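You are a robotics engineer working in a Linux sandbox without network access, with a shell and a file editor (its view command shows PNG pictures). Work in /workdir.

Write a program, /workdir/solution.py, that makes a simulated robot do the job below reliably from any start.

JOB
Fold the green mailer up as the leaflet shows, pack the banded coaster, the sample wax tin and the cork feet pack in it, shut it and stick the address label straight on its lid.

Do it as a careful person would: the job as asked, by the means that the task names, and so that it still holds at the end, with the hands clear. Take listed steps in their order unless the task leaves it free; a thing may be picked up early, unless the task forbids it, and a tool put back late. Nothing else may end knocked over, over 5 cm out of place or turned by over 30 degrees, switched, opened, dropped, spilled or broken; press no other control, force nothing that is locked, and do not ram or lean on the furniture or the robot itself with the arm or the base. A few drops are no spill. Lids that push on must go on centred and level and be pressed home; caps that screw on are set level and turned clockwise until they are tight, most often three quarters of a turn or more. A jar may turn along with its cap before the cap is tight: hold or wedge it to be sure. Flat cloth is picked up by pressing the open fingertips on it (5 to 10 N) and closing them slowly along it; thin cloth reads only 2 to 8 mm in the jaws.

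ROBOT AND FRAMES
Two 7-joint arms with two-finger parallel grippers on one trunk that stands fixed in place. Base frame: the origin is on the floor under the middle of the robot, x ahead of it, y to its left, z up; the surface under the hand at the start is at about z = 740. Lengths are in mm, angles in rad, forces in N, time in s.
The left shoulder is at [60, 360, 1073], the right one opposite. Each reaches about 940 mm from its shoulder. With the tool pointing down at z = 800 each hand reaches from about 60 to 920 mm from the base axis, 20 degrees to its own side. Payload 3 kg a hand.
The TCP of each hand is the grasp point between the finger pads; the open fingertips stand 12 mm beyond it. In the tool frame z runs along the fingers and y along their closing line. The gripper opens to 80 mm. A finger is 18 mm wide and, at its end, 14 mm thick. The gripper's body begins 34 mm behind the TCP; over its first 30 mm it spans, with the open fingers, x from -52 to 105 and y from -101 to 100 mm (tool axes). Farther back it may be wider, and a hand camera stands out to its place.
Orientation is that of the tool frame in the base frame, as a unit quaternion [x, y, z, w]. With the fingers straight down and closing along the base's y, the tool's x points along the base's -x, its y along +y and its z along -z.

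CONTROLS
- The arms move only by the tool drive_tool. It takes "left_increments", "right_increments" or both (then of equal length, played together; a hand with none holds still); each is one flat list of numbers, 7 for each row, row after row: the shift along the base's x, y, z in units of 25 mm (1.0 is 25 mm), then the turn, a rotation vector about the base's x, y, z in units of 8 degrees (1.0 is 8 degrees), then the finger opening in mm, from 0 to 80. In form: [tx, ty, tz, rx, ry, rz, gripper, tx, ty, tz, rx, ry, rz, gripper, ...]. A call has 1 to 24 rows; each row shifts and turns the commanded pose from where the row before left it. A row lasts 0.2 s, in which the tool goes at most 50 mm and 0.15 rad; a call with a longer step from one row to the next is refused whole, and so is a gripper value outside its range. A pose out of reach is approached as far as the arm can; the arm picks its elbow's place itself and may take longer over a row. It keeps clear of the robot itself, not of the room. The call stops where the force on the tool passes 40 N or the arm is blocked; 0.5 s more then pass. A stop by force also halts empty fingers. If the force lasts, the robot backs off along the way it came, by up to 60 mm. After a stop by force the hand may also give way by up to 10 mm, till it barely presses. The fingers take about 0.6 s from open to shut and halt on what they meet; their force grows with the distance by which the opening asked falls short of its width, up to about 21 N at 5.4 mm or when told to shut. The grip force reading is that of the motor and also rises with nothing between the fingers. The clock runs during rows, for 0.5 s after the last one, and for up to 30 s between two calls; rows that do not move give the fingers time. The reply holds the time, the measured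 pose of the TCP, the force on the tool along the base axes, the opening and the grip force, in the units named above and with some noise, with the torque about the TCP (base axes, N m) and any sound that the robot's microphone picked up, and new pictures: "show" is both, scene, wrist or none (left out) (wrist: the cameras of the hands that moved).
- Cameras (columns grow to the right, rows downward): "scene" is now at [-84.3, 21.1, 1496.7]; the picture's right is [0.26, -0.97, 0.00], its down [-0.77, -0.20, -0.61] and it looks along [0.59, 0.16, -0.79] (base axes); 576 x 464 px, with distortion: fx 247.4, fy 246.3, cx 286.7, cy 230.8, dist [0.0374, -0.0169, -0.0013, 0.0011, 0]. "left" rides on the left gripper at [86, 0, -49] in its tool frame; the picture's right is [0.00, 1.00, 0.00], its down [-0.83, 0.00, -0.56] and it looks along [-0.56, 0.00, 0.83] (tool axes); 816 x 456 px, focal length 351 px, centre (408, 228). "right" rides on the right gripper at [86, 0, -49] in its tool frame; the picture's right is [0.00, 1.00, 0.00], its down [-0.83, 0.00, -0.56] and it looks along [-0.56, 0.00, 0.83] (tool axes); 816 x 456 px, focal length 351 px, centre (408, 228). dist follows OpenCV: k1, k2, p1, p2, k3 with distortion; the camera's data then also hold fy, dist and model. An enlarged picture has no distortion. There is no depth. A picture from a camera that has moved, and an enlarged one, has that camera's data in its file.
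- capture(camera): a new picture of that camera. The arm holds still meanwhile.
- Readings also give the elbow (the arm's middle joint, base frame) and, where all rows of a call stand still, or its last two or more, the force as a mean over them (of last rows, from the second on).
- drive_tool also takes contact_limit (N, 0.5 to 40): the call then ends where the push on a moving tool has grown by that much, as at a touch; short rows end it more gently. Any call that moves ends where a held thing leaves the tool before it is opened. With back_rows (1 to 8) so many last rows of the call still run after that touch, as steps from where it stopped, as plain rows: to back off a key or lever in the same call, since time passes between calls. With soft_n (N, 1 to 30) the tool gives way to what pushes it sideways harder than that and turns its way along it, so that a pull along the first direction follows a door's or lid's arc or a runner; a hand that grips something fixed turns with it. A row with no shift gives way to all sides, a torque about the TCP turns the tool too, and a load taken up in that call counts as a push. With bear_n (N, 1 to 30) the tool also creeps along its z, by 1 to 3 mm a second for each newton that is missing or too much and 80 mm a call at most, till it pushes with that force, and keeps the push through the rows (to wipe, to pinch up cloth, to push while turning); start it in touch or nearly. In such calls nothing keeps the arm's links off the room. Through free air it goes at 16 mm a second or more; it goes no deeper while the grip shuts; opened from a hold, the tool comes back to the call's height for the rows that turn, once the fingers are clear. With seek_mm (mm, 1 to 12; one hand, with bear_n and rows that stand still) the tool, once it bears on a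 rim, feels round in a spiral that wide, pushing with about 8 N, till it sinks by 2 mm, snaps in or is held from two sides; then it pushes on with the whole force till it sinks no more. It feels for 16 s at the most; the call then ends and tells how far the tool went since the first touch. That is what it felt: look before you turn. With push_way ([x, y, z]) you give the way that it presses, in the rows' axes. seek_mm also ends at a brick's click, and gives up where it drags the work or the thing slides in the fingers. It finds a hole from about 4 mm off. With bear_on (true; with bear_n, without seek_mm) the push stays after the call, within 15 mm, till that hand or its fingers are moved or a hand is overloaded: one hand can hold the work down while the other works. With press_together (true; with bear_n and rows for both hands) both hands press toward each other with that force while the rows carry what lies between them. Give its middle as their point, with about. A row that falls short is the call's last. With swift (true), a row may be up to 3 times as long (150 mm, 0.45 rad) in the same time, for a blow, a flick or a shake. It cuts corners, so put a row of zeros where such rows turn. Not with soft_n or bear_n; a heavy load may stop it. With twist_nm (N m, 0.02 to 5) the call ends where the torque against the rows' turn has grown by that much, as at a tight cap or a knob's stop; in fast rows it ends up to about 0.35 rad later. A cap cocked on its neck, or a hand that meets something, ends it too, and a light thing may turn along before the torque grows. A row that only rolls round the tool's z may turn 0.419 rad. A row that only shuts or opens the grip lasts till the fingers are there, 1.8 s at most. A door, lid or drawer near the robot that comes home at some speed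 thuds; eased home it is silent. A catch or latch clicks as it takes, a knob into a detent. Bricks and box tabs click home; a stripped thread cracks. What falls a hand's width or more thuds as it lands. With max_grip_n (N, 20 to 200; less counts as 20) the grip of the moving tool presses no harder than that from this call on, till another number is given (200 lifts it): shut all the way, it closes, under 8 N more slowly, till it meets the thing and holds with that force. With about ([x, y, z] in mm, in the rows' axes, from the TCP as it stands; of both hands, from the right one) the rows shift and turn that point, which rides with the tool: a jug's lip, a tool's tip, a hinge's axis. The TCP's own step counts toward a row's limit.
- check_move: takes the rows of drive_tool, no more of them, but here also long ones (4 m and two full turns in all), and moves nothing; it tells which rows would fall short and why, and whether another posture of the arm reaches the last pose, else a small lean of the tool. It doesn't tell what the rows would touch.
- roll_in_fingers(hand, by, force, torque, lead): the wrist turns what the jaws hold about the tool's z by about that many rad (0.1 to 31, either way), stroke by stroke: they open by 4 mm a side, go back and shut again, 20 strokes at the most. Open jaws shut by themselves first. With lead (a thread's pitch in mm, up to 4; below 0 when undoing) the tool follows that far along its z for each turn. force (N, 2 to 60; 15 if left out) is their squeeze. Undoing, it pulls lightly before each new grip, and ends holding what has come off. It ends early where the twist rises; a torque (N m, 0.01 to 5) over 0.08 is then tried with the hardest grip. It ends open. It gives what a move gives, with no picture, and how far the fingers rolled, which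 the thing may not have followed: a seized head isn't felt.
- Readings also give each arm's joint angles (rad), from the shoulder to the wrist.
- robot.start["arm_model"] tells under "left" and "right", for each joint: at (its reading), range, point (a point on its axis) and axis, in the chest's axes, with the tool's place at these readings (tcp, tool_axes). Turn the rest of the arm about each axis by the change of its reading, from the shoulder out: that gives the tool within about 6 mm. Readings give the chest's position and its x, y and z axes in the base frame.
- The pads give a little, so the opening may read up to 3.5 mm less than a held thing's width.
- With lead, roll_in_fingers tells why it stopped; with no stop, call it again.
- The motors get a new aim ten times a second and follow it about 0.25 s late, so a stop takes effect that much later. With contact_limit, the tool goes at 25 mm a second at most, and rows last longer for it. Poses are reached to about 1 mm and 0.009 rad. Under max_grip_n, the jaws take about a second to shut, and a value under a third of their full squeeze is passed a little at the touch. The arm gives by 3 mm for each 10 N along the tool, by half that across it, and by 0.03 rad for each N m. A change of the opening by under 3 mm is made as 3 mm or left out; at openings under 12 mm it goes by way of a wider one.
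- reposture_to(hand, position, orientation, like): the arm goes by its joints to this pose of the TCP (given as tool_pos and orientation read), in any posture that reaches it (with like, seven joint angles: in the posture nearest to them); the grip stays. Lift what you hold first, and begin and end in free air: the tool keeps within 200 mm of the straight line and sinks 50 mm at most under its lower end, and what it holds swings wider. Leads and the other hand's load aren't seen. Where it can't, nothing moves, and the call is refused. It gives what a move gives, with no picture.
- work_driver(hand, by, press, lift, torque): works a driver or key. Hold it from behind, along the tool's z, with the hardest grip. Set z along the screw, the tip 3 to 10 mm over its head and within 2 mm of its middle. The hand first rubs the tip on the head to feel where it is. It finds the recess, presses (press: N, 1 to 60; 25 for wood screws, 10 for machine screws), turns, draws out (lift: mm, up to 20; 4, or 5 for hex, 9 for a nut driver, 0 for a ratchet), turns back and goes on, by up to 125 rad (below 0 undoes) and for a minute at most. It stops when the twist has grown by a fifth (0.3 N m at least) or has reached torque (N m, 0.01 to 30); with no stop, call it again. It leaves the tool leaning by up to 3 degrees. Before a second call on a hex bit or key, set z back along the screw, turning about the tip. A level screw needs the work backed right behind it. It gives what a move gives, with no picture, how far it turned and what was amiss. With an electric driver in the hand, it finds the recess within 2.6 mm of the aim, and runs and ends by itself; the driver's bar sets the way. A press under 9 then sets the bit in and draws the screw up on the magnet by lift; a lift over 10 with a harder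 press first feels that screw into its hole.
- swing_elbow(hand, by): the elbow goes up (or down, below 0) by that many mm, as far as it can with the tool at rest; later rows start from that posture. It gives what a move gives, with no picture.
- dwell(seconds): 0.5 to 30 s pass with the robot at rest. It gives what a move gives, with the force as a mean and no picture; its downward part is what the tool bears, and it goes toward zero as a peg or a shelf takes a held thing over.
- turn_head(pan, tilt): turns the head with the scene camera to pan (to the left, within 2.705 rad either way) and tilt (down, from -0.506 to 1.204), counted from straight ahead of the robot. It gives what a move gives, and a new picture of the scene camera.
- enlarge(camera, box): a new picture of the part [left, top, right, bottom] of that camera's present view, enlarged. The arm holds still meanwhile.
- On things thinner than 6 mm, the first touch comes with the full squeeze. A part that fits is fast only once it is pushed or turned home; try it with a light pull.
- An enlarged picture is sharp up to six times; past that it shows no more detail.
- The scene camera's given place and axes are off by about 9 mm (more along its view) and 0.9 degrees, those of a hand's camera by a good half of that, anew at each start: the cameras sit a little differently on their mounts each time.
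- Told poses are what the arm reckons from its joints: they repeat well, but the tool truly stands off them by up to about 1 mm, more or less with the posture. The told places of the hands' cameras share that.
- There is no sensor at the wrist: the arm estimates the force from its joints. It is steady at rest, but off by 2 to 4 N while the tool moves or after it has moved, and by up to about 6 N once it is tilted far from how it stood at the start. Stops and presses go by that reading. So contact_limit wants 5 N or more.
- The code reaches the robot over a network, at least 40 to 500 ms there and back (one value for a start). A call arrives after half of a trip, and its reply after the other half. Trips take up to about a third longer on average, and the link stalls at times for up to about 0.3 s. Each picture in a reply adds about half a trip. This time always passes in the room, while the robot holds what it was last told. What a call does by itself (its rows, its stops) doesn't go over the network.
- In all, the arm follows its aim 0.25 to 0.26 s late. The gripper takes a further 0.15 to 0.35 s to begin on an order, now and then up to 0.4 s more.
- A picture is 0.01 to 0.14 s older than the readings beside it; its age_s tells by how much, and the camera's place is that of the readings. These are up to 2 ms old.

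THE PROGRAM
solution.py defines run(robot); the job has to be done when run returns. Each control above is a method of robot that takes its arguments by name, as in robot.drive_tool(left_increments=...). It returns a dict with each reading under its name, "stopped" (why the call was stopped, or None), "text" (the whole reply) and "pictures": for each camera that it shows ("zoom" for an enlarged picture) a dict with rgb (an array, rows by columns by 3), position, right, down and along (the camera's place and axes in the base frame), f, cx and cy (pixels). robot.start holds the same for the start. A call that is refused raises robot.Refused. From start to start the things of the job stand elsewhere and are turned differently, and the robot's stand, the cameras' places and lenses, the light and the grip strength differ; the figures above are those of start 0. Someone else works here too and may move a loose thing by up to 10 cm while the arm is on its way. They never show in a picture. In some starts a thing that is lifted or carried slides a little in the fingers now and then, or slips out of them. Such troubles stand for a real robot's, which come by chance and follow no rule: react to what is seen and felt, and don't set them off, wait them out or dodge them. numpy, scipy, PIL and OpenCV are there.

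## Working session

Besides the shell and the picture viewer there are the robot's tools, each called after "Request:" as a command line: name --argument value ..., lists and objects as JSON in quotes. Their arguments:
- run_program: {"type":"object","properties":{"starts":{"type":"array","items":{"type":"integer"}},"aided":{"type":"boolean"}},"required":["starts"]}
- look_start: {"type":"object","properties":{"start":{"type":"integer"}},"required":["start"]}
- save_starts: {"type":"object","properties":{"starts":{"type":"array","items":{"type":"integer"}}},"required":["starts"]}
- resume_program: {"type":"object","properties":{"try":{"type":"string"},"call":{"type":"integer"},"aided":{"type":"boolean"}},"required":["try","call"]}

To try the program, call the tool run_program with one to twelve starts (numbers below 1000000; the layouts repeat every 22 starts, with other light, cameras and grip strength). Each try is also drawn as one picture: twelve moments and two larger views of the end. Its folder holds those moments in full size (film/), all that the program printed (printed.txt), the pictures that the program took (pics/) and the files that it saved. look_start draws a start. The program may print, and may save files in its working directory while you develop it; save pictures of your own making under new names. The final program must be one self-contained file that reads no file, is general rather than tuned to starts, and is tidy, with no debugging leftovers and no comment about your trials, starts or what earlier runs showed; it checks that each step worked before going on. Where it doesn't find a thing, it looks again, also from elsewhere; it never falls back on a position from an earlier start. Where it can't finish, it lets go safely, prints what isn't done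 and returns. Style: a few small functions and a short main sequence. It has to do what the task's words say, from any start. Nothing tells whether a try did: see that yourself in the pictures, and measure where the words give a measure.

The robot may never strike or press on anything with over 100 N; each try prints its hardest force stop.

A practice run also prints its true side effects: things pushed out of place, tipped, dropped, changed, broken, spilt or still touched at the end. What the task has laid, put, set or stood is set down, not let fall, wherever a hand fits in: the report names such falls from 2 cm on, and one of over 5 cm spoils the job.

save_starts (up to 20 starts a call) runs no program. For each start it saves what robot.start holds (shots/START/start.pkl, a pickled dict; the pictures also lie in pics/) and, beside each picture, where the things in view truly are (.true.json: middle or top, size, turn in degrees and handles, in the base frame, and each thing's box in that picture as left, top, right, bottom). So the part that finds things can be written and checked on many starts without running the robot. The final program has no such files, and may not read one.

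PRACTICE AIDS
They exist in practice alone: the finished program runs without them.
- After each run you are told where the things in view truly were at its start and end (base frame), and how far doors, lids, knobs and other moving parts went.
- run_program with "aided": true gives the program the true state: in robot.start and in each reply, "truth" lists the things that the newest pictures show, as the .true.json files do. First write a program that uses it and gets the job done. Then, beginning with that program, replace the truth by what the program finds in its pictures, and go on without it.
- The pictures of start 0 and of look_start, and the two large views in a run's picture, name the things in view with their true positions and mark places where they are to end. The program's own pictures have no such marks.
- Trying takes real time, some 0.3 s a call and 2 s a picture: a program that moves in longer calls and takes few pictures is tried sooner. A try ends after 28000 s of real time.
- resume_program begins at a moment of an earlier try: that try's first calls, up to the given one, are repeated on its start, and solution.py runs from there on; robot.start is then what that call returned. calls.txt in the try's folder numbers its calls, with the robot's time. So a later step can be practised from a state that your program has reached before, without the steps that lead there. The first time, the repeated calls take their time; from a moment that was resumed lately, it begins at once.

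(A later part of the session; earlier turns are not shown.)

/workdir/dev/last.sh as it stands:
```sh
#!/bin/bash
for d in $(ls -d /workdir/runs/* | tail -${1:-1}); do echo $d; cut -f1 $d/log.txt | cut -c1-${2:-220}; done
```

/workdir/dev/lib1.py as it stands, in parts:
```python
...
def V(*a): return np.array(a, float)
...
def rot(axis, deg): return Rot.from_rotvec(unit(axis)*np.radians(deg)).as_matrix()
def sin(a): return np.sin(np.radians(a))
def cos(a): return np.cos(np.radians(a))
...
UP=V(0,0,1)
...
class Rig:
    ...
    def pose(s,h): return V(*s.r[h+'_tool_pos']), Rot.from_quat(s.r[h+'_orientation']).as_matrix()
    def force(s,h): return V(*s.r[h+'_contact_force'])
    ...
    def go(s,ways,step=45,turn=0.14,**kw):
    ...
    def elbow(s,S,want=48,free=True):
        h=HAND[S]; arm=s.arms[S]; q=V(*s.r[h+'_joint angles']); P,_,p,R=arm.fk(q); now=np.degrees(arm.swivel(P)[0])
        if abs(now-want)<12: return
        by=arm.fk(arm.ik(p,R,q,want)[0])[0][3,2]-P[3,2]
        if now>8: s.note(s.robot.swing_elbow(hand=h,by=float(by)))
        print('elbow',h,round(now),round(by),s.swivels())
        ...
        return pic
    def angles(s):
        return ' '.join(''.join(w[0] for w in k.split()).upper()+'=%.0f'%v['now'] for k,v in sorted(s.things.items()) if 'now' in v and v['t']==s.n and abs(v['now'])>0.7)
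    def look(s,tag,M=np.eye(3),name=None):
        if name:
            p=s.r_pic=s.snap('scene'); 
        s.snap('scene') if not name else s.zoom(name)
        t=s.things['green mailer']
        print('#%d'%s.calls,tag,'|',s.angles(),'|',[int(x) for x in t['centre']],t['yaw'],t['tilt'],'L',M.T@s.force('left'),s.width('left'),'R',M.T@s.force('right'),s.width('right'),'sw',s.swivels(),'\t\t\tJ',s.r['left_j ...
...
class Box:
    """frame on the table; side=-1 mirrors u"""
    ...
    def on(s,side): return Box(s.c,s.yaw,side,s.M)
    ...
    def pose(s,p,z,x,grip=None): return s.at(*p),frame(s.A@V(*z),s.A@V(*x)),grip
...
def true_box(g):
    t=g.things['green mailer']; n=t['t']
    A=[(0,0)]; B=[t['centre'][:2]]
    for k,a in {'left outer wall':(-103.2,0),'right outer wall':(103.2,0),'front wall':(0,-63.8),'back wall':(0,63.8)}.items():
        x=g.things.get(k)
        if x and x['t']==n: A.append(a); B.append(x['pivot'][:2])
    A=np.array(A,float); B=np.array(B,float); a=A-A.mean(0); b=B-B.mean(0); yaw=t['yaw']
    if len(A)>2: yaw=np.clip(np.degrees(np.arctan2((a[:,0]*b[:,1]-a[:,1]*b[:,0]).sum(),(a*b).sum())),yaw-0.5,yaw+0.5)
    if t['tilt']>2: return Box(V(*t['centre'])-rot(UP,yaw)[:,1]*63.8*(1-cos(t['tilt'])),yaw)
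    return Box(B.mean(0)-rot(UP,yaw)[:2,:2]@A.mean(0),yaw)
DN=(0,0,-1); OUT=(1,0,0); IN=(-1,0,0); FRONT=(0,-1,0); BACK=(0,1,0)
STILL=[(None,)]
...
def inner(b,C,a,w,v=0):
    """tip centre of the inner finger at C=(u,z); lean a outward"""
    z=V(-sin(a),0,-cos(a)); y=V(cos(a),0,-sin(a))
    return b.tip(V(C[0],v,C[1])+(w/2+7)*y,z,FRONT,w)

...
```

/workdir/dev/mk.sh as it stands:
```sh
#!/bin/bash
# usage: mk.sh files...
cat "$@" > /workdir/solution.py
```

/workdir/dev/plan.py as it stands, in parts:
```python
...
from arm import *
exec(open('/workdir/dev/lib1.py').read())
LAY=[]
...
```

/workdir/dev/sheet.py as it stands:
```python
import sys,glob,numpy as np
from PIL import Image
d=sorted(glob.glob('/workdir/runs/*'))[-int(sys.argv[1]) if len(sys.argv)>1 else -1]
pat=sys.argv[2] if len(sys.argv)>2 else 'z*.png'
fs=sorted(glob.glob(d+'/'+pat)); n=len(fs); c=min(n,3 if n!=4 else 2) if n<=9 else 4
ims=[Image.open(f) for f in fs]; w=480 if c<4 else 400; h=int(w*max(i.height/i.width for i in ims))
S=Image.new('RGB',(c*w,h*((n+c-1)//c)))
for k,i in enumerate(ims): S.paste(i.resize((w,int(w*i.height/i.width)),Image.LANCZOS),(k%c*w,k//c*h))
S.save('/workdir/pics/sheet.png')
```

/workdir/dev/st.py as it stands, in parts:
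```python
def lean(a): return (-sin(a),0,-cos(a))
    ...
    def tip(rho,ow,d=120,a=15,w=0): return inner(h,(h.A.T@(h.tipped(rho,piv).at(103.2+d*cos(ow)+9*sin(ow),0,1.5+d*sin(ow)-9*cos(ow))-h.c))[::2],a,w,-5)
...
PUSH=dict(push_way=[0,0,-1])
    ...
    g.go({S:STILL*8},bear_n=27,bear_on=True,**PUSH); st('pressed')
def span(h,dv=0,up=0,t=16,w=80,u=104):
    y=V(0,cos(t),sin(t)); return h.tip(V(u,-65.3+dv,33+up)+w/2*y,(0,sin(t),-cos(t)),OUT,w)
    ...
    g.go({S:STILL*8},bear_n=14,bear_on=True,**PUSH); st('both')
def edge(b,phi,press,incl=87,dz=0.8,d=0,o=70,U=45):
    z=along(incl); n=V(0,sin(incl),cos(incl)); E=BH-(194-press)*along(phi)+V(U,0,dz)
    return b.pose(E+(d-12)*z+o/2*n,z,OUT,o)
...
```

```bash
cd /workdir; python3 - <<'E'
s=open('dev/st.py').read()
a=s.index('def span'); b=s.index('def edge(')
s=s[:a]+'''def span(h,dv=0,up=0,t=16,w=80,u=106):
    """outer edge of the back fingertip on the back ear's slope"""
    y=V(0,cos(t),sin(t)); return h.tip(V(u,22+dv,59.5+up)-(w/2+14)*y,(0,sin(t),-cos(t)),OUT,w)
def hold_walls(g,o,st):
    S=o.side
    g.go({S:[span(o,-30,70)]}); g.elbow(S); g.go({S:[span(o,-30,22)]},step=10); g.go({S:[span(o,-12,20),span(o,-2,12),span(o,0,3)]},step=6); st('span')
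    g.go({S:STILL*8},bear_n=22,**PUSH); st('both')
    g.go({S:[span(o,0,3,7,75)]+STILL*4},step=2,bear_n=22,bear_on=True,**PUSH); st('lid back','lid back')
def flap_tip(h,ow,a,low=14,into=1.5):
    z=V(-sin(a),-cos(a)); y=V(cos(a),-sin(a)); e=V(cos(ow),sin(ow)); n=V(sin(ow),-cos(ow)); E=V(103.2,1.45)+139*e+1.45*n
    return inner(h,E+low*(z if ow+a<90 else -e)+(7-into)*y,a,0,-5)
'''+s[b:]
open('dev/st.py','w').write(s)
E
sed -n '138,146p' runs/071_start1/calls.txt
cat > dev/k5.py <<'E'
def main(g):
    b=true_box(g); M=b.M
    def st(tag,name=None): g.look(tag,M,name)
    S=1; h=b.on(S); o=b.on(-S); print(b.c,b.yaw)
    hold_walls(g,o,st)
    g.go({S:[h.tip((105,0,150),lean(0),FRONT,0)]},step=20); st('off'); b=true_box(g); h=b.on(S); o=b.on(-S); print(b.c,b.yaw)
    g.go({S:[inner(h,(242,150),8,0,-5),inner(h,(238,74),8,0,-5)]},step=20); g.go({S:[flap_tip(h,40,8)]},step=8); st('under')
    for ow in (50,65,75,82,90):
        g.go({S:[flap_tip(h,ow,min(15,ow/4))]},step=12); st(ow)
    def roll(phi,a,w): return inner(h,(100-48*sin(phi)+5*cos(phi),72+48*cos(phi)+5*sin(phi)),a,w,-5)
    for a in ((25,20,40),(50,20,70),(75,20,70),(95,15,66),(115,8,58),(130,0,52)):
        g.go({S:[roll(*a)]},step=10); st(a[0],'p%d'%a[0] if a[0] in (50,95,130) else None)
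    for w in (36,24,16):
        g.go({S:[h.tip((107-w/2,-5,30),DN,FRONT,w)]},step=5); st('w%d'%w,'w16' if w==16 else None)
E
dev/mk.sh dev/lib1.py dev/st.py dev/k5.py
```

```text
138 202.6 s drive_tool
139 205.6 s drive_tool
140 205.7 s capture
141 207.9 s drive_tool
142 208.0 s capture
143 209.6 s drive_tool
144 211.2 s drive_tool
145 213.6 s drive_tool
146 213.6 s capture
```

Request:
resume_program --try "071_start1" --call 141 --aided true

```text
start 1: the program ran to its end; ended at 244 s after 47 calls; force stops 0; side effects: pk box front is still touched; pk box left back ear is still touched; pk box right side is still touched; pk box right inner is still touched; picture: runs/073_start1/film.png
truly, at the start (base frame, mm): green mailer middle [410.0, 85.0, 741.0], turned -99.0 degrees; banded coaster middle [322.0, 318.0, 791.0], turned -90.0 degrees; green mailer inside top [414.0, 84.0, 743.0], turned -99.0 degrees; sample wax tin middle [341.0, 425.0, 748.0], turned -175.0 degrees; cork feet pack middle [503.0, 432.0, 748.0], turned 126.0 degrees; address label middle [426.0, -325.0, 815.0], turned -77.0 degrees; green mailer left inner wall middle [443.0, 292.0, 741.0], turned to 0.0 degrees (shut 90.0, open 0.0); green mailer left wall top middle [437.0, 257.0, 741.0], turned to 0.0 degrees (shut 90.0, open 0.0); coaster stand middle [322.0, 318.0, 748.0], turned -80.0 degrees; green mailer tuck flap middle [693.0, 40.0, 741.0], turned to -0.0 degrees (shut 90.0, open 0.0); green mailer right lid wing middle [584.0, -61.0, 741.0], turned to 0.0 degrees (shut 90.0, open 0.0); green mailer left outer wall middle [432.0, 220.0, 741.0], turned to 0.0 degrees (shut 90.0, open 0.0); green mailer lid middle [601.0, 55.0, 741.0], turned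 to -0.0 degrees (shut 90.0, open 0.0); green mailer left front ear middle [335.0, 227.0, 741.0], turned to -0.0 degrees (shut 90.0, open 0.0); green mailer left back ear middle [525.0, 197.0, 741.0], turned to 0.0 degrees (shut 90.0, open 0.0); mailer leaflet middle [650.0, -335.0, 873.0], turned -94.0 degrees
truly, at the end (base frame, mm): green mailer middle [431.0, 74.0, 742.0], turned -101.0 degrees; banded coaster middle [322.0, 318.0, 791.0], turned -90.0 degrees; green mailer inside top [435.0, 73.0, 744.0], turned -101.0 degrees; sample wax tin middle [341.0, 425.0, 748.0], turned -175.0 degrees; cork feet pack middle [503.0, 432.0, 748.0], turned 126.0 degrees; address label middle [426.0, -325.0, 815.0], turned -77.0 degrees; green mailer right inner wall middle [415.0, -15.0, 783.0], turned to 131.5 degrees (shut 90.0, open 0.0); green mailer right outer wall middle [412.0, -27.0, 776.0], turned to 90.5 degrees (shut 90.0, open 0.0); green mailer left front ear middle [415.0, 182.0, 775.0], turned to 85.2 degrees (shut 90.0, open 0.0); green mailer right front ear middle [377.0, -17.0, 776.0], turned to 90.1 degrees (shut 90.0, open 0.0); green mailer right wall top middle [413.0, -25.0, 813.0], turned to 33.8 degrees (shut 90.0, open 0.0); green mailer left back ear middle [485.0, 171.0, 773.0], turned to 79.3 degrees (shut 90.0, open 0.0); green mailer left outer wall middle [457.0, 209.0, 742.0], turned to 0.9 degrees (shut 90.0, open 0.0); green mailer front wall middle [368.0, 86.0, 775.0], turned to 88.3 degrees (shut 90.0, open 0.0); green mailer back wall middle [494.0, 63.0, 776.0], turned to 91.4 degrees (shut 90.0, open 0.0); green mailer left lid wing middle [516.0, 178.0, 872.0], turned to -1.0 degrees (shut 90.0, open 0.0)
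truly, parts that move: green mailer left inner wall turns from 90 (shut) to 0 (open) degrees: 0 at the start, 0 to 1.1 on the way, 1.1 at the end; green mailer left wall top turns from 90 (shut) to 0 (open) degrees: 0 at the start, 0 to 1 on the way, 1 at the end; green mailer tuck flap turns from 90 (shut) to 0 (open) degrees: -0 at the start, -0 to -0 on the way, -0 at the end; green mailer right lid wing turns from 90 (shut) to 0 (open) degrees: 0 at the start, -5.3 to 0.3 on the way, -2.7 at the end; green mailer left outer wall turns from 90 (shut) to 0 (open) degrees: 0 at the start, 0 to 1.2 on the way, 0.9 at the end; green mailer lid turns from 90 (shut) to 0 (open) degrees: -0 at the start, -0.2 to -0 on the way, -0.1 at the end; green mailer left front ear turns from 90 (shut) to 0 (open) degrees: -0 at the start, -0 to 85.3 on the way, 85.2 at the end; green mailer left back ear turns from 90 (shut) to 0 (open) degrees: 0 at the start, 0 to 82.1 on the way, 79.3 at the end
```

```bash
cd /workdir; dev/last.sh; python3 dev/sheet.py
```

```text
/workdir/runs/073_start1
[429.   76.6 740. ] -100.5
elbow left 2 -108 [2, 38]
#5 span | FW=85 LBE=81 LFE=85 LWT=1 RBE=89 RFE=87 RIW=1 ROW=40 RWT=1 | [429, 77, 742] -101.0 0 L [-0.6 -3.4  0.6] 80.0 R [ 2.3  1.4 27.1] 0.0 sw [-5, 38] 
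#7 both | LBE=81 LFE=85 LWT=1 RBE=89 RFE=87 RIW=1 ROW=40 RWT=1 | [430, 77, 741] -101.0 0 L [-3.7 -9.8 21.1] 80.0 R [ 1.5  2.5 26.1] 0.0 sw [-2, 38] 
#10 lid back | LBE=81 LFE=85 LWT=1 RBE=89 RFE=87 RIW=1 ROW=40 RWT=1 | [430, 77, 741] -101.0 0 L [-2.7 -6.4 24.1] 77.2 R [-0.8  2.  27.7] 0.0 sw [-24, 38] 
#12 off | FW=89 LBE=81 LFE=85 LLW=-1 LWT=1 RFE=84 RIW=1 RWT=1 | [430, 76, 742] -101.0 0 L [-2.9 -6.3 21.4] 75.7 R [-0.4  1.   0. ] 0.0 sw [-25, 37] 
[430.2  76.5 740. ] -101.11519496885116
#15 under | FW=88 LBE=81 LFE=85 LIW=1 LLW=-1 LWT=1 RIW=1 ROW=39 RWT=1 | [431, 76, 742] -101.0 0 L [-2.6 -7.2 23.8] 75.7 R [-0.7 -0.4  2.8] 0.0 sw [-25, 37] 
#17 50 | FW=88 LBE=81 LFE=85 LLW=-1 LWT=1 RIW=1 ROW=49 RWT=1 | [431, 76, 742] -101.0 0 L [-2.8 -7.1 23. ] 75.7 R [ 0.8 -1.5  1.3] 0.0 sw [-25, 38] 
#19 65 | FW=88 LBE=81 LFE=85 LWT=1 RFE=87 RIW=2 ROW=63 RWT=2 | [431, 76, 742] -101.0 0 L [-2.3 -6.5 20.2] 75.7 R [0.2 0.1 0.7] 0.0 sw [-25, 40] 
#21 75 | FW=88 LBE=81 LFE=85 LWT=1 RFE=88 RIW=2 ROW=73 RWT=3 | [431, 76, 742] -101.0 0 L [-2.8 -6.9 21.1] 75.7 R [2.1 1.  0.1] 0.0 sw [-25, 40] 
#23 82 | FW=88 LBE=81 LFE=85 LWT=1 RFE=88 RIW=4 RLW=-1 ROW=79 RWT=4 | [431, 76, 742] -101.0 0 L [-2.9 -6.2 20.8] 75.7 R [2.6 0.8 0.8] 0.0 sw [-25, 40] 
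#25 90 | LBE=81 LFE=85 LWT=1 RBE=89 RFE=89 RIW=7 RLW=-3 ROW=84 RWT=7 | [431, 76, 743] -101.0 1 L [-2.4 -6.9 20.8] 75.7 R [ 3.1 -0.9  1.4] 0.0 sw [-25, 40] 
#27 25 | LBE=81 LFE=85 LOW=1 LWT=1 RBE=90 RFE=89 RIW=17 RLW=-4 ROW=86 RWT=20 | [431, 76, 743] -101.0 1 L [-2.6 -5.7 22.4] 75.6 R [2.7 0.4 2.6] 39.8 sw [-25, 40] 
#30 50 | LBE=82 LFE=85 LOW=1 LWT=1 RBE=90 RFE=90 RIW=27 RLW=-5 ROW=90 RWT=24 | [431, 76, 742] -101.0 0 L [ 0.1 -6.1 21.9] 75.6 R [ 1.9 -1.6  3.9] 69.6 sw [-25, 40] 
#32 75 | LBE=82 LFE=85 LOW=1 LWT=1 RBE=90 RFE=90 RIW=49 RLW=-4 ROW=90 RWT=24 | [431, 76, 742] -101.0 0 L [ 0.4 -5.4 22.4] 75.8 R [ 2.5 -1.4  4.2] 69.6 sw [-25, 40] 
#35 95 | LBE=82 LFE=85 LOW=1 LWT=1 RBE=90 RFE=90 RIW=70 RLW=-3 ROW=90 RWT=25 | [431, 76, 741] -101.0 0 L [ 0.5 -5.4 23.1] 75.8 R [-0.   1.8  6.1] 65.6 sw [-25, 40] 
#37 115 | LBE=82 LFE=85 LOW=1 LWT=1 RBE=90 RFE=90 RIW=92 RLW=-3 ROW=90 RWT=25 | [431, 76, 741] -101.0 0 L [-0.  -4.8 22.5] 75.8 R [ 2.  -0.5  5.7] 57.6 sw [-25, 40] 
#40 130 | LBE=81 LFE=85 LWT=1 RBE=90 RFE=90 RIW=108 RLW=-3 ROW=90 RWT=24 | [431, 76, 741] -101.0 0 L [-0.6 -5.1 23.1] 75.8 R [-1.2 -1.8  4.5] 51.8 sw [-25, 40] 
#42 w36 | FW=88 LBE=81 LFE=85 LWT=1 RBE=90 RFE=90 RIW=124 ROW=90 RWT=23 | [431, 76, 741] -101.0 0 L [-0.3 -4.6 22.5] 75.8 R [-2.  -0.5  3.2] 36.0 sw [-25, 41] 
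#44 w24 | FW=88 LBE=81 LFE=85 LWT=1 RBE=90 RFE=90 RIW=135 ROW=90 RWT=24 | [432, 76, 742] -101.0 0 L [-0.7 -4.4 22.4] 75.7 R [-7.3  0.2  0.1] 24.5 sw [-25, 40] 
#47 w16 | FW=88 LBE=79 LFE=85 LOW=1 LWT=1 RBE=90 RFE=90 RIW=132 ROW=90 RWT=34 | [431, 74, 742] -101.0 0 L [ 0.4 -1.8 21.5] 76.2 R [-7.5  0.3  0.2] 18.2 sw [-25, 40] 
```

View /workdir/pics/sheet.png

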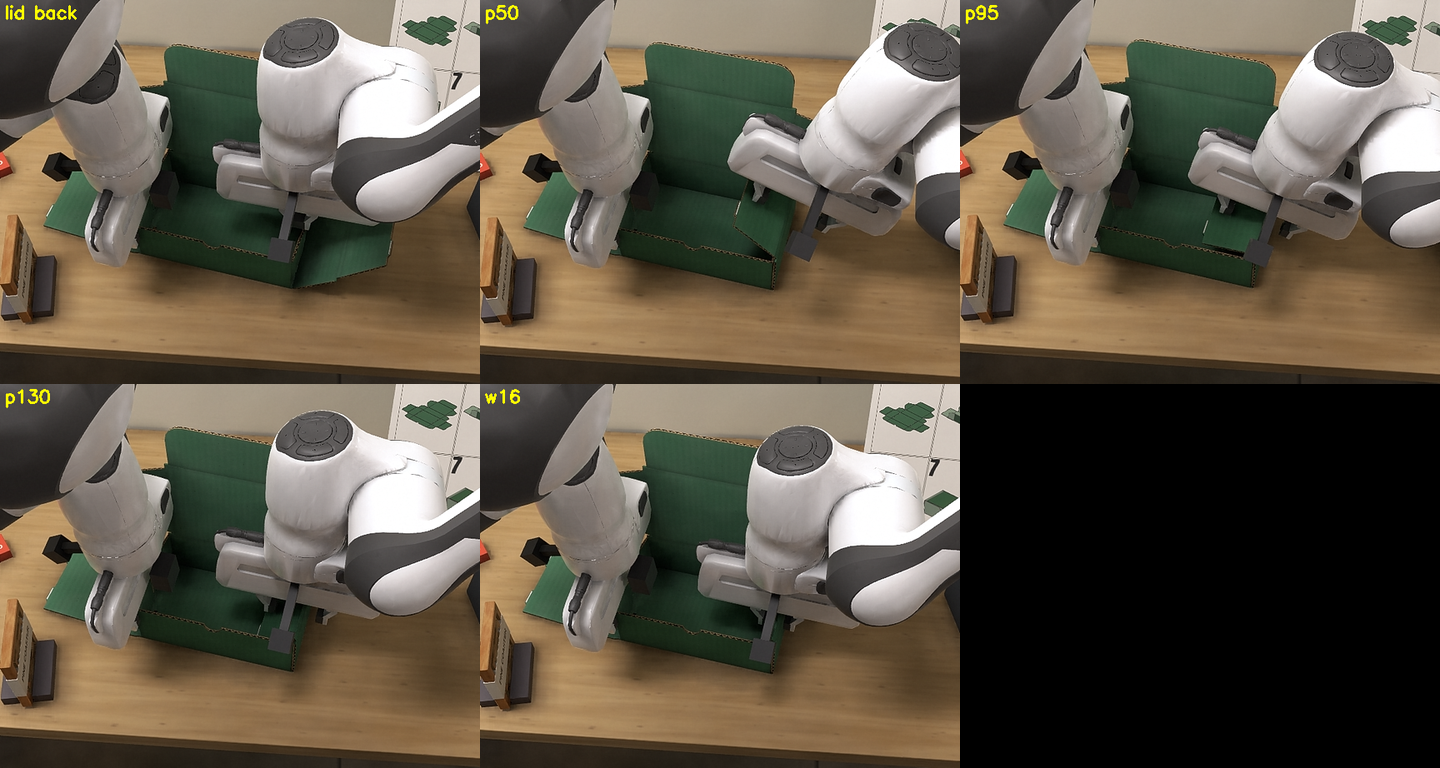

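```bash
cd /workdir; sed -n '160,172p' runs/073_start1/calls.txt
```

```text
160 227.2 s capture
161 228.4 s drive_tool
162 228.5 s capture
163 229.5 s drive_tool
164 229.6 s capture
165 230.7 s drive_tool
166 230.7 s capture
167 231.8 s drive_tool
168 231.9 s capture
169 232.9 s drive_tool
170 233.0 s capture
171 233.1 s enlarge
172 234.5 s drive_tool
```

```bash
cd /workdir; python3 - <<'E'
import json
for t in json.load(open('shots/1/pics/000_scene.true.json'))['things'][:40]:
    if 'ear' in t['name']: print(t); break
E
python3 - <<'E'
s=open('/workdir/dev/lib1.py').read()
s=s.replace("    def angles(s):\n","    def angles(s):\n        for w,k in (('back wall','left back ear'),('back wall','right back ear'),('front wall','left front ear'),('front wall','right front ear')):\n            e=s.things.get(k)\n            if e and e['t']==s.n and s.things.get(w,{}).get('t')!=s.n and s.things['green mailer']['tilt']<2:\n                a=V(*e['axis']); a*=np.sign(a[2]); a=rot(UP,-s.things['green mailer']['yaw'])@a; s.things[w]=dict(now=np.degrees(np.arctan2(a[2],a[1]*(1 if 'back' in w else -1))),t=s.n)\n")
s=s.replace("if x and x['t']==n: A","if x and x['t']==n and 'pivot' in x: A")
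open('/workdir/dev/lib1.py','w').write(s)
E
cat > dev/k6.py <<'E'
def main(g):
    b=Box((430.5,76.2),-101.1); M=b.M
    def st(tag,name=None): g.look(tag,M,name)
    S=1; h=b.on(S); o=b.on(-S); st('s')
    p,R=g.pose('left'); g.go({-1:STILL}); print(g.pose('left')[0]-p)
    for dz in (2,4,6,8):
        g.go({-1:[(p+b.M@V(0,dz/4,dz),R,80 if dz>3 else None)]+STILL*2},step=2); st(dz); print(b.M.T@(g.pose('left')[0]-p))
        if g.force('left')[2]<4: break
    def roll(phi,a,w): return inner(h,(100-48*sin(phi)+5*cos(phi),72+48*cos(phi)+5*sin(phi)),a,w,-5)
    for a in ((25,20,40),(50,20,70),(75,20,70),(95,15,66),(115,8,58),(130,0,52)):
        g.go({S:[roll(*a)]},step=10); st(a[0],'p%d'%a[0] if a[0] in (50,95,130) else None)
    for w in (36,24,16):
        g.go({S:[h.tip((107-w/2,-5,30),DN,FRONT,w)]},step=5); st('w%d'%w,'w16' if w==16 else None)
E
dev/mk.sh dev/lib1.py dev/st.py dev/k6.py
```

```text
{'name': 'green mailer left front ear', 'centre': [335.0, 227.0, 741.0], 'handles': [[343.0, 249.0, 741.0]], 'moves': 'turns', 'axis': [0.99, -0.16, 0.0], 'pivot': [329.0, 199.0, 741.0], 'now': -0.0, 'shut_open': [90.0, 0.0], 'box': [214, 245, 236, 265]}
```

Request:
resume_program --try "073_start1" --call 165 --aided true

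```text
start 1: the program ran to its end; ended at 252 s after 33 calls; force stops 0; side effects: pk box left back ear is still touched; pk box right side is still touched; pk box right inner is still touched; picture: runs/074_start1/film.png
truly, at the start (base frame, mm): green mailer middle [410.0, 85.0, 741.0], turned -99.0 degrees; banded coaster middle [322.0, 318.0, 791.0], turned -90.0 degrees; green mailer inside top [414.0, 84.0, 743.0], turned -99.0 degrees; sample wax tin middle [341.0, 425.0, 748.0], turned -175.0 degrees; cork feet pack middle [503.0, 432.0, 748.0], turned 126.0 degrees; address label middle [426.0, -325.0, 815.0], turned -77.0 degrees; green mailer left inner wall middle [443.0, 292.0, 741.0], turned to 0.0 degrees (shut 90.0, open 0.0); green mailer left wall top middle [437.0, 257.0, 741.0], turned to 0.0 degrees (shut 90.0, open 0.0); coaster stand middle [322.0, 318.0, 748.0], turned -80.0 degrees; green mailer tuck flap middle [693.0, 40.0, 741.0], turned to -0.0 degrees (shut 90.0, open 0.0); green mailer right lid wing middle [584.0, -61.0, 741.0], turned to 0.0 degrees (shut 90.0, open 0.0); green mailer left outer wall middle [432.0, 220.0, 741.0], turned to 0.0 degrees (shut 90.0, open 0.0); green mailer lid middle [601.0, 55.0, 741.0], turned to -0.0 degrees (shut 90.0, open 0.0); green mailer left front ear middle [335.0, 227.0, 741.0], turned to -0.0 degrees (shut 90.0, open 0.0); green mailer left back ear middle [525.0, 197.0, 741.0], turned to 0.0 degrees (shut 90.0, open 0.0); mailer leaflet middle [650.0, -335.0, 873.0], turned -94.0 degrees
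truly, at the end (base frame, mm): green mailer middle [434.0, 75.0, 742.0], turned -102.0 degrees; banded coaster middle [322.0, 318.0, 791.0], turned -90.0 degrees; green mailer inside top [437.0, 74.0, 743.0], turned -102.0 degrees; sample wax tin middle [341.0, 425.0, 748.0], turned -175.0 degrees; cork feet pack middle [503.0, 432.0, 748.0], turned 126.0 degrees; address label middle [426.0, -325.0, 815.0], turned -77.0 degrees; green mailer right inner wall middle [415.0, -15.0, 778.0], turned to 95.0 degrees (shut 90.0, open 0.0); green mailer right outer wall middle [413.0, -26.0, 776.0], turned to 89.3 degrees (shut 90.0, open 0.0); green mailer left front ear middle [416.0, 183.0, 777.0], turned to 85.1 degrees (shut 90.0, open 0.0); green mailer right wall top middle [413.0, -23.0, 810.0], turned to 75.8 degrees (shut 90.0, open 0.0); green mailer right front ear middle [375.0, -15.0, 778.0], turned to 89.6 degrees (shut 90.0, open 0.0); green mailer right back ear middle [447.0, -30.0, 774.0], turned to 89.6 degrees (shut 90.0, open 0.0); green mailer left back ear middle [489.0, 171.0, 773.0], turned to 79.6 degrees (shut 90.0, open 0.0); green mailer left outer wall middle [461.0, 209.0, 742.0], turned to 0.4 degrees (shut 90.0, open 0.0); green mailer front wall middle [367.0, 89.0, 775.0], turned to 83.2 degrees (shut 90.0, open 0.0); green mailer left lid wing middle [519.0, 178.0, 872.0], turned to -1.0 degrees (shut 90.0, open 0.0)
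truly, parts that move: green mailer left inner wall turns from 90 (shut) to 0 (open) degrees: 0 at the start, 0 to 1.1 on the way, 1.1 at the end; green mailer left wall top turns from 90 (shut) to 0 (open) degrees: 0 at the start, 0 to 0 on the way, 0 at the end; green mailer tuck flap turns from 90 (shut) to 0 (open) degrees: -0 at the start, -0 to -0 on the way, -0 at the end; green mailer right lid wing turns from 90 (shut) to 0 (open) degrees: 0 at the start, -3.8 to 0 on the way, -2.2 at the end; green mailer left outer wall turns from 90 (shut) to 0 (open) degrees: 0 at the start, 0 to 1.3 on the way, 0.4 at the end; green mailer lid turns from 90 (shut) to 0 (open) degrees: -0 at the start, -3.2 to -0 on the way, -3.2 at the end; green mailer left front ear turns from 90 (shut) to 0 (open) degrees: -0 at the start, -0 to 85.2 on the way, 85.1 at the end; green mailer left back ear turns from 90 (shut) to 0 (open) degrees: 0 at the start, 0 to 83.4 on the way, 79.6 at the end
```

```bash
cd /workdir; dev/last.sh; python3 dev/sheet.py
```

```text
/workdir/runs/074_start1
#2 s | BW=92 FW=88 LBE=81 LFE=85 LLW=-1 RBE=89 RFE=89 RIW=7 ROW=84 RWT=7 | [431, 76, 743] -101.0 1 L [-2.3 -6.9 20.8] 75.7 R [ 3.1 -0.9  1.4] 0.0 sw [-25, 40] 
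[0.  0.  0.1]
#5 2 | BW=92 FW=88 LBE=81 LFE=85 LLW=-1 RBE=89 RFE=89 RIW=6 ROW=84 RWT=7 | [431, 76, 743] -101.0 1 L [-3.1 -5.1 18. ] 75.7 R [ 3.  -0.   1.4] 0.0 sw [-24, 40] 
[-0.1 -0.1  0.4]
#7 4 | BW=92 FW=82 LBE=81 LFE=85 LLW=-1 RBE=89 RFE=88 RIW=6 ROW=84 RWT=7 | [432, 77, 743] -102.0 1 L [-2.6 -5.5 13. ] 79.6 R [ 2.9 -0.2  1.5] 0.0 sw [-25, 40] 
[-0.2  0.3  0.7]
#9 6 | BW=92 FW=82 LBE=81 LFE=85 LLW=-1 RBE=89 RFE=88 RIW=6 ROW=84 RWT=7 | [432, 77, 743] -102.0 1 L [-2.  -4.3 11. ] 79.6 R [ 2.9 -0.   1.3] 0.0 sw [-25, 40] 
[-0.3  0.1  1.3]
#11 8 | BW=92 FW=82 LBE=81 LFE=85 LLW=-1 RBE=89 RFE=88 RIW=6 ROW=84 RWT=7 | [433, 77, 743] -102.0 1 L [-1.5 -2.5  5.8] 79.8 R [ 2.7 -0.3  1.5] 0.0 sw [-26, 40] 
[-0.6  0.3  2.3]
#13 25 | BW=92 FW=82 LBE=82 LFE=85 LLW=-1 LOW=1 RBE=90 RFE=90 RIW=13 ROW=90 RWT=14 | [433, 77, 743] -102.0 1 L [-1.3 -3.   7.1] 79.8 R [ 2.  -1.3  2.6] 39.8 sw [-26, 40] 
#16 50 | BW=91 FW=82 LBE=83 LFE=85 LOW=1 RBE=90 RFE=90 RIW=21 RLW=-4 ROW=90 RWT=28 | [433, 78, 743] -102.0 1 L [-0.6 -3.   7.8] 79.8 R [ 0.8 -1.1  3.7] 69.7 sw [-26, 40] 
#18 75 | BW=91 FW=82 LBE=83 LFE=85 RBE=90 RFE=90 RIW=22 RLW=-3 ROW=90 RWT=47 | [433, 79, 742] -103.0 0 L [-0.5 -2.6  8.4] 80.0 R [ 2.8 -1.7  3.9] 69.6 sw [-26, 40] 
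#21 95 | BW=91 FW=82 LBE=83 LFE=85 LLW=-1 RBE=90 RFE=91 RIW=23 ROW=90 RWT=68 | [433, 79, 741] -103.0 0 L [-0.9 -1.6  8.1] 79.8 R [ 0.  -0.1  4.7] 65.8 sw [-26, 40] 
#23 115 | BW=91 FW=83 LBE=82 LFE=85 RBE=90 RFE=90 RIW=38 ROW=88 RWT=77 | [433, 79, 741] -103.0 0 L [-1.3 -0.3  7.7] 79.8 R [-1.5  0.9  3.8] 57.9 sw [-26, 41] 
#26 130 | BW=91 FW=83 LBE=82 LFE=85 RBE=90 RFE=89 RIW=55 ROW=88 RWT=78 | [433, 78, 741] -103.0 0 L [-0.7 -0.1  7.5] 79.9 R [-0.6  0.7  4.3] 52.0 sw [-26, 40] 
#28 w36 | BW=91 FW=83 LBE=78 LFE=85 RBE=90 RFE=89 RIW=71 ROW=88 RWT=77 | [432, 75, 741] -102.0 0 L [-0.8  0.6  6.9] 79.9 R [-0.4 -1.7  6.2] 36.1 sw [-26, 40] 
#30 w24 | BW=91 FW=83 LBE=80 LFE=85 RBE=90 RFE=89 RIW=85 ROW=89 RWT=76 | [434, 76, 741] -102.0 0 L [-1.  -0.6  7.2] 79.8 R [-4.4  0.1  2.5] 24.0 sw [-26, 40] 
#33 w16 | BW=91 FW=83 LBE=80 LFE=85 LLW=-1 RBE=90 RFE=90 RIW=95 ROW=89 RWT=76 | [434, 75, 742] -102.0 0 L [-0.4 -0.7  6.5] 79.9 R [-3.3  0.6  1.3] 16.2 sw [-26, 40] 
```

```bash
cd /workdir; tail -4 runs/074_start1/calls.txt; cat > dev/k7.py <<'E'
def main(g):
    b=true_box(g); M=b.M
    def st(tag,name=None): g.look(tag,M,name)
    S=1; h=b.on(S); o=b.on(-S); st('s'); print(b.c,b.yaw,b.M.T@(g.pose('right')[0]-b.c))
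    for w in (13,10,7,0):
        r=g.go({S:[h.tip((105-max(w,10)/2,-5,24),DN,FRONT,w)]+STILL*3},step=5); st('w%d'%w)
    g.go({S:[(None,None,26),(None,),h.tip((98,-5,100),DN,FRONT,26)]},step=15); st('off','off')
    g.go({-S:[span(o,-6,15),span(o,-20,70)]},step=8); st('free','free')
E
dev/mk.sh dev/lib1.py dev/st.py dev/k7.py
```

```text
195 250.5 s capture
196 251.8 s drive_tool
197 251.9 s capture
198 252.2 s enlarge
```

Request:
resume_program --try "074_start1" --call 196 --aided true

```text
start 1: the program ran to its end; ended at 265 s after 16 calls; force stops 0; side effects: none; picture: runs/075_start1/film.png
truly, at the start (base frame, mm): green mailer middle [410.0, 85.0, 741.0], turned -99.0 degrees; banded coaster middle [322.0, 318.0, 791.0], turned -90.0 degrees; green mailer inside top [414.0, 84.0, 743.0], turned -99.0 degrees; sample wax tin middle [341.0, 425.0, 748.0], turned -175.0 degrees; cork feet pack middle [503.0, 432.0, 748.0], turned 126.0 degrees; address label middle [426.0, -325.0, 815.0], turned -77.0 degrees; green mailer left inner wall middle [443.0, 292.0, 741.0], turned to 0.0 degrees (shut 90.0, open 0.0); green mailer left wall top middle [437.0, 257.0, 741.0], turned to 0.0 degrees (shut 90.0, open 0.0); coaster stand middle [322.0, 318.0, 748.0], turned -80.0 degrees; green mailer tuck flap middle [693.0, 40.0, 741.0], turned to -0.0 degrees (shut 90.0, open 0.0); green mailer right lid wing middle [584.0, -61.0, 741.0], turned to 0.0 degrees (shut 90.0, open 0.0); green mailer left outer wall middle [432.0, 220.0, 741.0], turned to 0.0 degrees (shut 90.0, open 0.0); green mailer lid middle [601.0, 55.0, 741.0], turned to -0.0 degrees (shut 90.0, open 0.0); green mailer left front ear middle [335.0, 227.0,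 741.0], turned to -0.0 degrees (shut 90.0, open 0.0); green mailer left back ear middle [525.0, 197.0, 741.0], turned to 0.0 degrees (shut 90.0, open 0.0); mailer leaflet middle [650.0, -335.0, 873.0], turned -94.0 degrees
truly, at the end (base frame, mm): green mailer middle [434.0, 69.0, 741.0], turned -101.0 degrees; banded coaster middle [322.0, 318.0, 791.0], turned -90.0 degrees; green mailer inside top [438.0, 68.0, 743.0], turned -101.0 degrees; sample wax tin middle [341.0, 425.0, 748.0], turned -175.0 degrees; cork feet pack middle [503.0, 432.0, 748.0], turned 126.0 degrees; address label middle [426.0, -325.0, 815.0], turned -77.0 degrees; green mailer right inner wall middle [412.0, -44.0, 814.0], turned to 63.7 degrees (shut 90.0, open 0.0); green mailer right wall top middle [406.0, -74.0, 797.0], turned to 41.6 degrees (shut 90.0, open 0.0); green mailer left front ear middle [404.0, 179.0, 782.0], turned to 85.1 degrees (shut 90.0, open 0.0); green mailer right front ear middle [365.0, -22.0, 782.0], turned to 85.9 degrees (shut 90.0, open 0.0); green mailer right outer wall middle [410.0, -53.0, 768.0], turned to 51.2 degrees (shut 90.0, open 0.0); green mailer right lid wing middle [516.0, -66.0, 865.0], turned to -1.4 degrees (shut 90.0, open 0.0); green mailer left back ear middle [501.0, 167.0, 781.0], turned to 72.0 degrees (shut 90.0, open 0.0); green mailer left outer wall middle [460.0, 203.0, 742.0], turned to 0.6 degrees (shut 90.0, open 0.0); green mailer front wall middle [358.0, 83.0, 772.0], turned to 66.9 degrees (shut 90.0, open 0.0); green mailer left wall top middle [466.0, 240.0, 742.0], turned to 0.8 degrees (shut 90.0, open 0.0)
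truly, parts that move: green mailer left inner wall turns from 90 (shut) to 0 (open) degrees: 0 at the start, 0 to 0 on the way, 0 at the end; green mailer left wall top turns from 90 (shut) to 0 (open) degrees: 0 at the start, 0 to 1 on the way, 0.8 at the end; green mailer tuck flap turns from 90 (shut) to 0 (open) degrees: -0 at the start, -0 to -0 on the way, -0 at the end; green mailer right lid wing turns from 90 (shut) to 0 (open) degrees: 0 at the start, -4.7 to 0 on the way, -1.4 at the end; green mailer left outer wall turns from 90 (shut) to 0 (open) degrees: 0 at the start, 0 to 1.4 on the way, 0.6 at the end; green mailer lid turns from 90 (shut) to 0 (open) degrees: -0 at the start, -0 to -0 on the way, -0 at the end; green mailer left front ear turns from 90 (shut) to 0 (open) degrees: -0 at the start, -0 to 85.2 on the way, 85.1 at the end; green mailer left back ear turns from 90 (shut) to 0 (open) degrees: 0 at the start, 0 to 83.4 on the way, 72 at the end
```

```bash
cd /workdir; dev/last.sh; python3 dev/sheet.py
```

```text
/workdir/runs/075_start1
#2 s | BW=91 FW=83 LBE=80 LFE=85 LWT=1 RFE=90 RIW=95 RLW=-1 ROW=89 RWT=76 | [434, 75, 742] -102.0 0 L [-0.4 -0.7  6.5] 79.9 R [-3.3  0.5  1.3] 16.2 sw [-26, 40] 
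[433.9  75.  740. ] -101.73472826272143 [97.2 -7.1 42. ]
#4 w13 | BW=91 FW=83 LBE=79 LFE=85 LWT=1 RFE=90 RIW=98 RLW=-1 ROW=89 RWT=74 | [434, 75, 741] -102.0 0 L [-0.9 -0.2  6.3] 79.9 R [-1.8 -3.4 14.8] 15.0 sw [-26, 40] 
#6 w10 | BW=91 FW=83 LBE=79 LFE=85 LWT=1 RFE=90 RIW=109 RLW=-1 ROW=90 RWT=69 | [434, 75, 741] -102.0 0 L [0.3 1.2 6.3] 79.9 R [-2.   1.3  7.3] 10.5 sw [-26, 40] 
#8 w7 | BW=91 FW=83 LBE=79 LFE=85 LWT=1 RFE=90 RIW=111 RLW=-1 ROW=90 RWT=69 | [434, 75, 741] -102.0 0 L [0.3 1.  6.2] 79.9 R [-1.4  0.2  6.8] 9.2 sw [-26, 40] 
#10 w0 | BW=91 FW=83 LBE=79 LFE=85 LWT=1 RFE=90 RIW=111 RLW=-1 ROW=90 RWT=69 | [434, 75, 741] -102.0 0 L [0.3 1.2 6.2] 79.9 R [-0.6  0.4  6.4] 8.9 sw [-26, 40] 
#13 off | BW=91 FW=78 LBE=73 LFE=85 LLW=-1 LOW=1 LWT=1 RFE=89 RIW=71 RLW=-2 ROW=87 RWT=49 | [434, 69, 743] -101.0 1 L [ 0.4 -0.1  5.7] 79.8 R [-0.3  0.4  1.9] 25.9 sw [-26, 38] 
#16 free | BW=72 FW=67 LBE=72 LFE=85 LWT=1 RFE=86 RIW=64 RLW=-1 ROW=51 RWT=42 | [434, 69, 741] -101.0 0 L [-0.5 -0.7 -0.6] 79.7 R [-0.8  0.2  1.8] 25.9 sw [-20, 38] 
```

```bash
cd /workdir; cat > dev/k6.py <<'E'
def main(g):
    b=Box((430.5,76.2),-101.1); M=b.M
    def st(tag,name=None): g.look(tag,M,name)
    S=1; h=b.on(S); o=b.on(-S)
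    g.go({-1:STILL*8},bear_n=5,bear_on=True,**PUSH); st('light')
    def roll(phi,a,w): return inner(h,(100-48*sin(phi)+5*cos(phi),72+48*cos(phi)+5*sin(phi)),a,w,-5)
    for a in ((25,20,40),(50,20,70),(75,20,70),(95,15,66),(115,8,58),(130,0,52)):
        g.go({S:[roll(*a)]},step=10); st(a[0])
    for w in (36,24,16,12):
        g.go({S:[h.tip((106-w/2,0,30),DN,FRONT,w)]},step=5); st('w%d'%w)
    for f in (8,15,25,35):
        g.go({S:STILL*8},bear_n=f,**PUSH); st('f%d'%f); print(b.M.T@(g.pose('right')[0]-b.c))
    g.go({S:[(None,None,26),(None,),h.tip((96,-5,100),DN,FRONT,26)]},step=15); st('off','off')
E
dev/mk.sh dev/lib1.py dev/st.py dev/k6.py
```

```text
(no output)
```

Request:
resume_program --try "073_start1" --call 165 --aided true

```text
start 1: the program crashed; ended at 255 s after 30 calls; force stops 0; side effects: pk box left back ear is still touched; pk box right side is still touched; pk box right inner is still touched; picture: runs/076_start1/film.png
truly, at the start (base frame, mm): green mailer middle [410.0, 85.0, 741.0], turned -99.0 degrees; banded coaster middle [322.0, 318.0, 791.0], turned -90.0 degrees; green mailer inside top [414.0, 84.0, 743.0], turned -99.0 degrees; sample wax tin middle [341.0, 425.0, 748.0], turned -175.0 degrees; cork feet pack middle [503.0, 432.0, 748.0], turned 126.0 degrees; address label middle [426.0, -325.0, 815.0], turned -77.0 degrees; green mailer left inner wall middle [443.0, 292.0, 741.0], turned to 0.0 degrees (shut 90.0, open 0.0); green mailer left wall top middle [437.0, 257.0, 741.0], turned to 0.0 degrees (shut 90.0, open 0.0); coaster stand middle [322.0, 318.0, 748.0], turned -80.0 degrees; green mailer tuck flap middle [693.0, 40.0, 741.0], turned to -0.0 degrees (shut 90.0, open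 0.0); green mailer right lid wing middle [584.0, -61.0, 741.0], turned to 0.0 degrees (shut 90.0, open 0.0); green mailer left outer wall middle [432.0, 220.0, 741.0], turned to 0.0 degrees (shut 90.0, open 0.0); green mailer lid middle [601.0, 55.0, 741.0], turned to -0.0 degrees (shut 90.0, open 0.0); green mailer left front ear middle [335.0, 227.0, 741.0], turned to -0.0 degrees (shut 90.0, open 0.0); green mailer left back ear middle [525.0, 197.0, 741.0], turned to 0.0 degrees (shut 90.0, open 0.0); mailer leaflet middle [650.0, -335.0, 873.0], turned -94.0 degrees
truly, at the end (base frame, mm): green mailer middle [433.0, 74.0, 741.0], turned -101.0 degrees; banded coaster middle [322.0, 318.0, 791.0], turned -90.0 degrees; green mailer inside top [437.0, 73.0, 743.0], turned -101.0 degrees; sample wax tin middle [341.0, 425.0, 748.0], turned -175.0 degrees; cork feet pack middle [503.0, 432.0, 748.0], turned 126.0 degrees; address label middle [426.0, -325.0, 815.0], turned -77.0 degrees; green mailer right inner wall middle [415.0, -16.0, 778.0], turned to 97.8 degrees (shut 90.0, open 0.0); green mailer right outer wall middle [413.0, -27.0, 775.0], turned to 90.3 degrees (shut 90.0, open 0.0); green mailer left front ear middle [415.0, 182.0, 777.0], turned to 85.1 degrees (shut 90.0, open 0.0); green mailer right wall top middle [413.0, -24.0, 809.0], turned to 73.4 degrees (shut 90.0, open 0.0); green mailer right front ear middle [375.0, -16.0, 777.0], turned to 91.4 degrees (shut 90.0, open 0.0); green mailer left outer wall middle [460.0, 208.0, 742.0], turned to 0.4 degrees (shut 90.0, open 0.0); green mailer left back ear middle [489.0, 171.0, 773.0], turned to 77.0 degrees (shut 90.0, open 0.0); green mailer left wall top middle [468.0, 244.0, 742.0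], turned to 0.8 degrees (shut 90.0, open 0.0); green mailer front wall middle [367.0, 87.0, 775.0], turned to 83.3 degrees (shut 90.0, open 0.0); green mailer back wall middle [495.0, 61.0, 775.0], turned to 91.2 degrees (shut 90.0, open 0.0)
truly, parts that move: green mailer left inner wall turns from 90 (shut) to 0 (open) degrees: 0 at the start, 0 to 0 on the way, 0 at the end; green mailer left wall top turns from 90 (shut) to 0 (open) degrees: 0 at the start, 0 to 1 on the way, 0.8 at the end; green mailer tuck flap turns from 90 (shut) to 0 (open) degrees: -0 at the start, -0 to -0 on the way, -0 at the end; green mailer right lid wing turns from 90 (shut) to 0 (open) degrees: 0 at the start, -4.2 to 0 on the way, -1.3 at the end; green mailer left outer wall turns from 90 (shut) to 0 (open) degrees: 0 at the start, 0 to 1.7 on the way, 0.4 at the end; green mailer lid turns from 90 (shut) to 0 (open) degrees: -0 at the start, -0 to -0 on the way, -0 at the end; green mailer left front ear turns from 90 (shut) to 0 (open) degrees: -0 at the start, -0 to 85.2 on the way, 85.1 at the end; green mailer left back ear turns from 90 (shut) to 0 (open) degrees: 0 at the start, 0 to 84.6 on the way, 77 at the end
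Traceback (most recent call last):
  File "solution.py", line 18, in run
    try: main(g)
         ~~~~^^^
  File "solution.py", line 294, in main
    g.go({S:STILL*8},bear_n=f,**PUSH); st('f%d'%f); print(b.M.T@(g.pose('right')[0]-b.c))
    ~~~~^^^^^^^^^^^^^^^^^^^^^^^^^^^^^
  File "solution.py", line 57, in go
    r=s.note(s.robot.drive_tool(**a,**kw))
             ~~~~~~~~~~~~~~~~~~^^^^^^^^^^
Refused: 35 is not a number from 1 to 30
```

```bash
cd /workdir; dev/last.sh; python3 dev/sheet.py
```

```text
/workdir/runs/076_start1
#3 light | BW=92 FW=87 LBE=81 LFE=85 LWT=1 RFE=89 RIW=6 RLW=-3 ROW=84 RWT=7 | [431, 76, 743] -101.0 1 L [-1.  -2.8  5.2] 75.7 R [ 2.7 -0.5  1.3] 0.0 sw [-27, 40] 
#5 25 | BW=92 FW=86 LBE=83 LFE=85 LOW=2 LWT=1 RFE=89 RIW=16 RLW=-3 ROW=86 RWT=20 | [431, 77, 744] -101.0 1 L [-1.7 -2.1  4.3] 75.6 R [ 1.  -0.7  1.6] 39.8 sw [-27, 40] 
#7 50 | BW=91 FW=86 LBE=84 LFE=85 LOW=1 LWT=1 RFE=90 RIW=21 RLW=-4 ROW=90 RWT=29 | [431, 78, 744] -101.0 1 L [-0.3 -0.3  5.2] 75.7 R [0.8 1.6 3.9] 69.6 sw [-27, 40] 
#9 75 | BW=91 FW=86 LBE=84 LFE=85 LWT=1 RFE=90 RIW=22 RLW=-3 ROW=90 RWT=47 | [432, 80, 741] -101.0 0 L [-0.5 -0.3  5.7] 75.7 R [ 0.7 -0.4  4.4] 69.7 sw [-27, 40] 
#11 95 | BW=91 FW=85 LBE=84 LFE=85 LWT=1 RFE=90 RIW=24 RLW=-2 ROW=90 RWT=66 | [432, 80, 741] -102.0 0 L [-0.2 -2.6  3.5] 75.7 R [ 1.4 -0.7  5.9] 65.6 sw [-27, 40] 
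#13 115 | BW=91 FW=83 LBE=82 LFE=85 LWT=1 RFE=89 RIW=40 RLW=-1 ROW=89 RWT=77 | [433, 79, 741] -102.0 0 L [ 0.1 -1.5  4.3] 75.6 R [-0.1 -0.6  7. ] 57.8 sw [-28, 40] 
#15 130 | BW=91 FW=83 LBE=81 LFE=85 LWT=1 RFE=89 RIW=50 RLW=-1 ROW=88 RWT=82 | [433, 78, 741] -102.0 0 L [0.  1.  3.7] 75.6 R [-2.2 -2.1  5.5] 52.0 sw [-27, 40] 
#17 w36 | BW=91 FW=84 LBE=75 LFE=85 LWT=1 RFE=93 RIW=61 ROW=90 RWT=84 | [433, 73, 741] -101.0 0 L [-0.  -0.9  4.5] 75.4 R [ 4.2 -2.   7.5] 36.5 sw [-27, 41] 
#19 w24 | BW=91 FW=84 LBE=78 LFE=85 LWT=1 RFE=89 RIW=73 RLW=-1 ROW=89 RWT=87 | [434, 76, 742] -101.0 0 L [0.  0.  4.9] 75.5 R [-1.5 -1.1  3.1] 24.3 sw [-27, 40] 
#21 w16 | BW=91 FW=84 LBE=78 LFE=85 LWT=1 RFE=90 RIW=84 RLW=-1 ROW=89 RWT=83 | [434, 75, 741] -102.0 0 L [ 0.3 -0.1  5.8] 75.6 R [-4.3 -0.4  4.1] 18.1 sw [-27, 40] 
#23 w12 | BW=91 FW=83 LBE=77 LFE=85 LWT=1 RFE=90 RIW=94 RLW=-1 ROW=90 RWT=77 | [433, 74, 741] -101.0 0 L [ 0.  -0.1  5.3] 75.6 R [0.3 2.  4. ] 15.5 sw [-27, 40] 
#25 f8 | BW=91 FW=83 LBE=77 LFE=85 LWT=1 RFE=90 RIW=94 RLW=-1 ROW=90 RWT=76 | [433, 74, 741] -101.0 0 L [ 0.  -0.2  4.5] 75.6 R [1.7 1.8 7.9] 15.3 sw [-27, 40] 
[99.1  0.4 42.5]
#27 f15 | BW=91 FW=83 LBE=77 LFE=85 LWT=1 RFE=91 RIW=96 RLW=-1 ROW=90 RWT=74 | [433, 74, 741] -101.0 0 L [ 0.1 -0.3  4.4] 75.6 R [ 3.4  1.4 14. ] 15.1 sw [-27, 40] 
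[98.9  0.3 42.5]
#29 f25 | BW=91 FW=83 LBE=77 LFE=85 LWT=1 RFE=91 RIW=98 RLW=-1 ROW=90 RWT=73 | [433, 74, 741] -101.0 0 L [ 0.3 -1.7  5.3] 75.5 R [ 3.2  0.1 24.2] 14.8 sw [-27, 39] 
[98.8  0.3 42.4]Traceback (most recent call last):
  File "/workdir/dev/sheet.py", line 6, in <module>
    ims=[Image.open(f) for f in fs]; w=480 if c<4 else 400; h=int(w*max(i.height/i.width for i in ims))
                                                                    ~~~^^^^^^^^^^^^^^^^^^^^^^^^^^^^^^^
ValueError: max() iterable argument is empty
```

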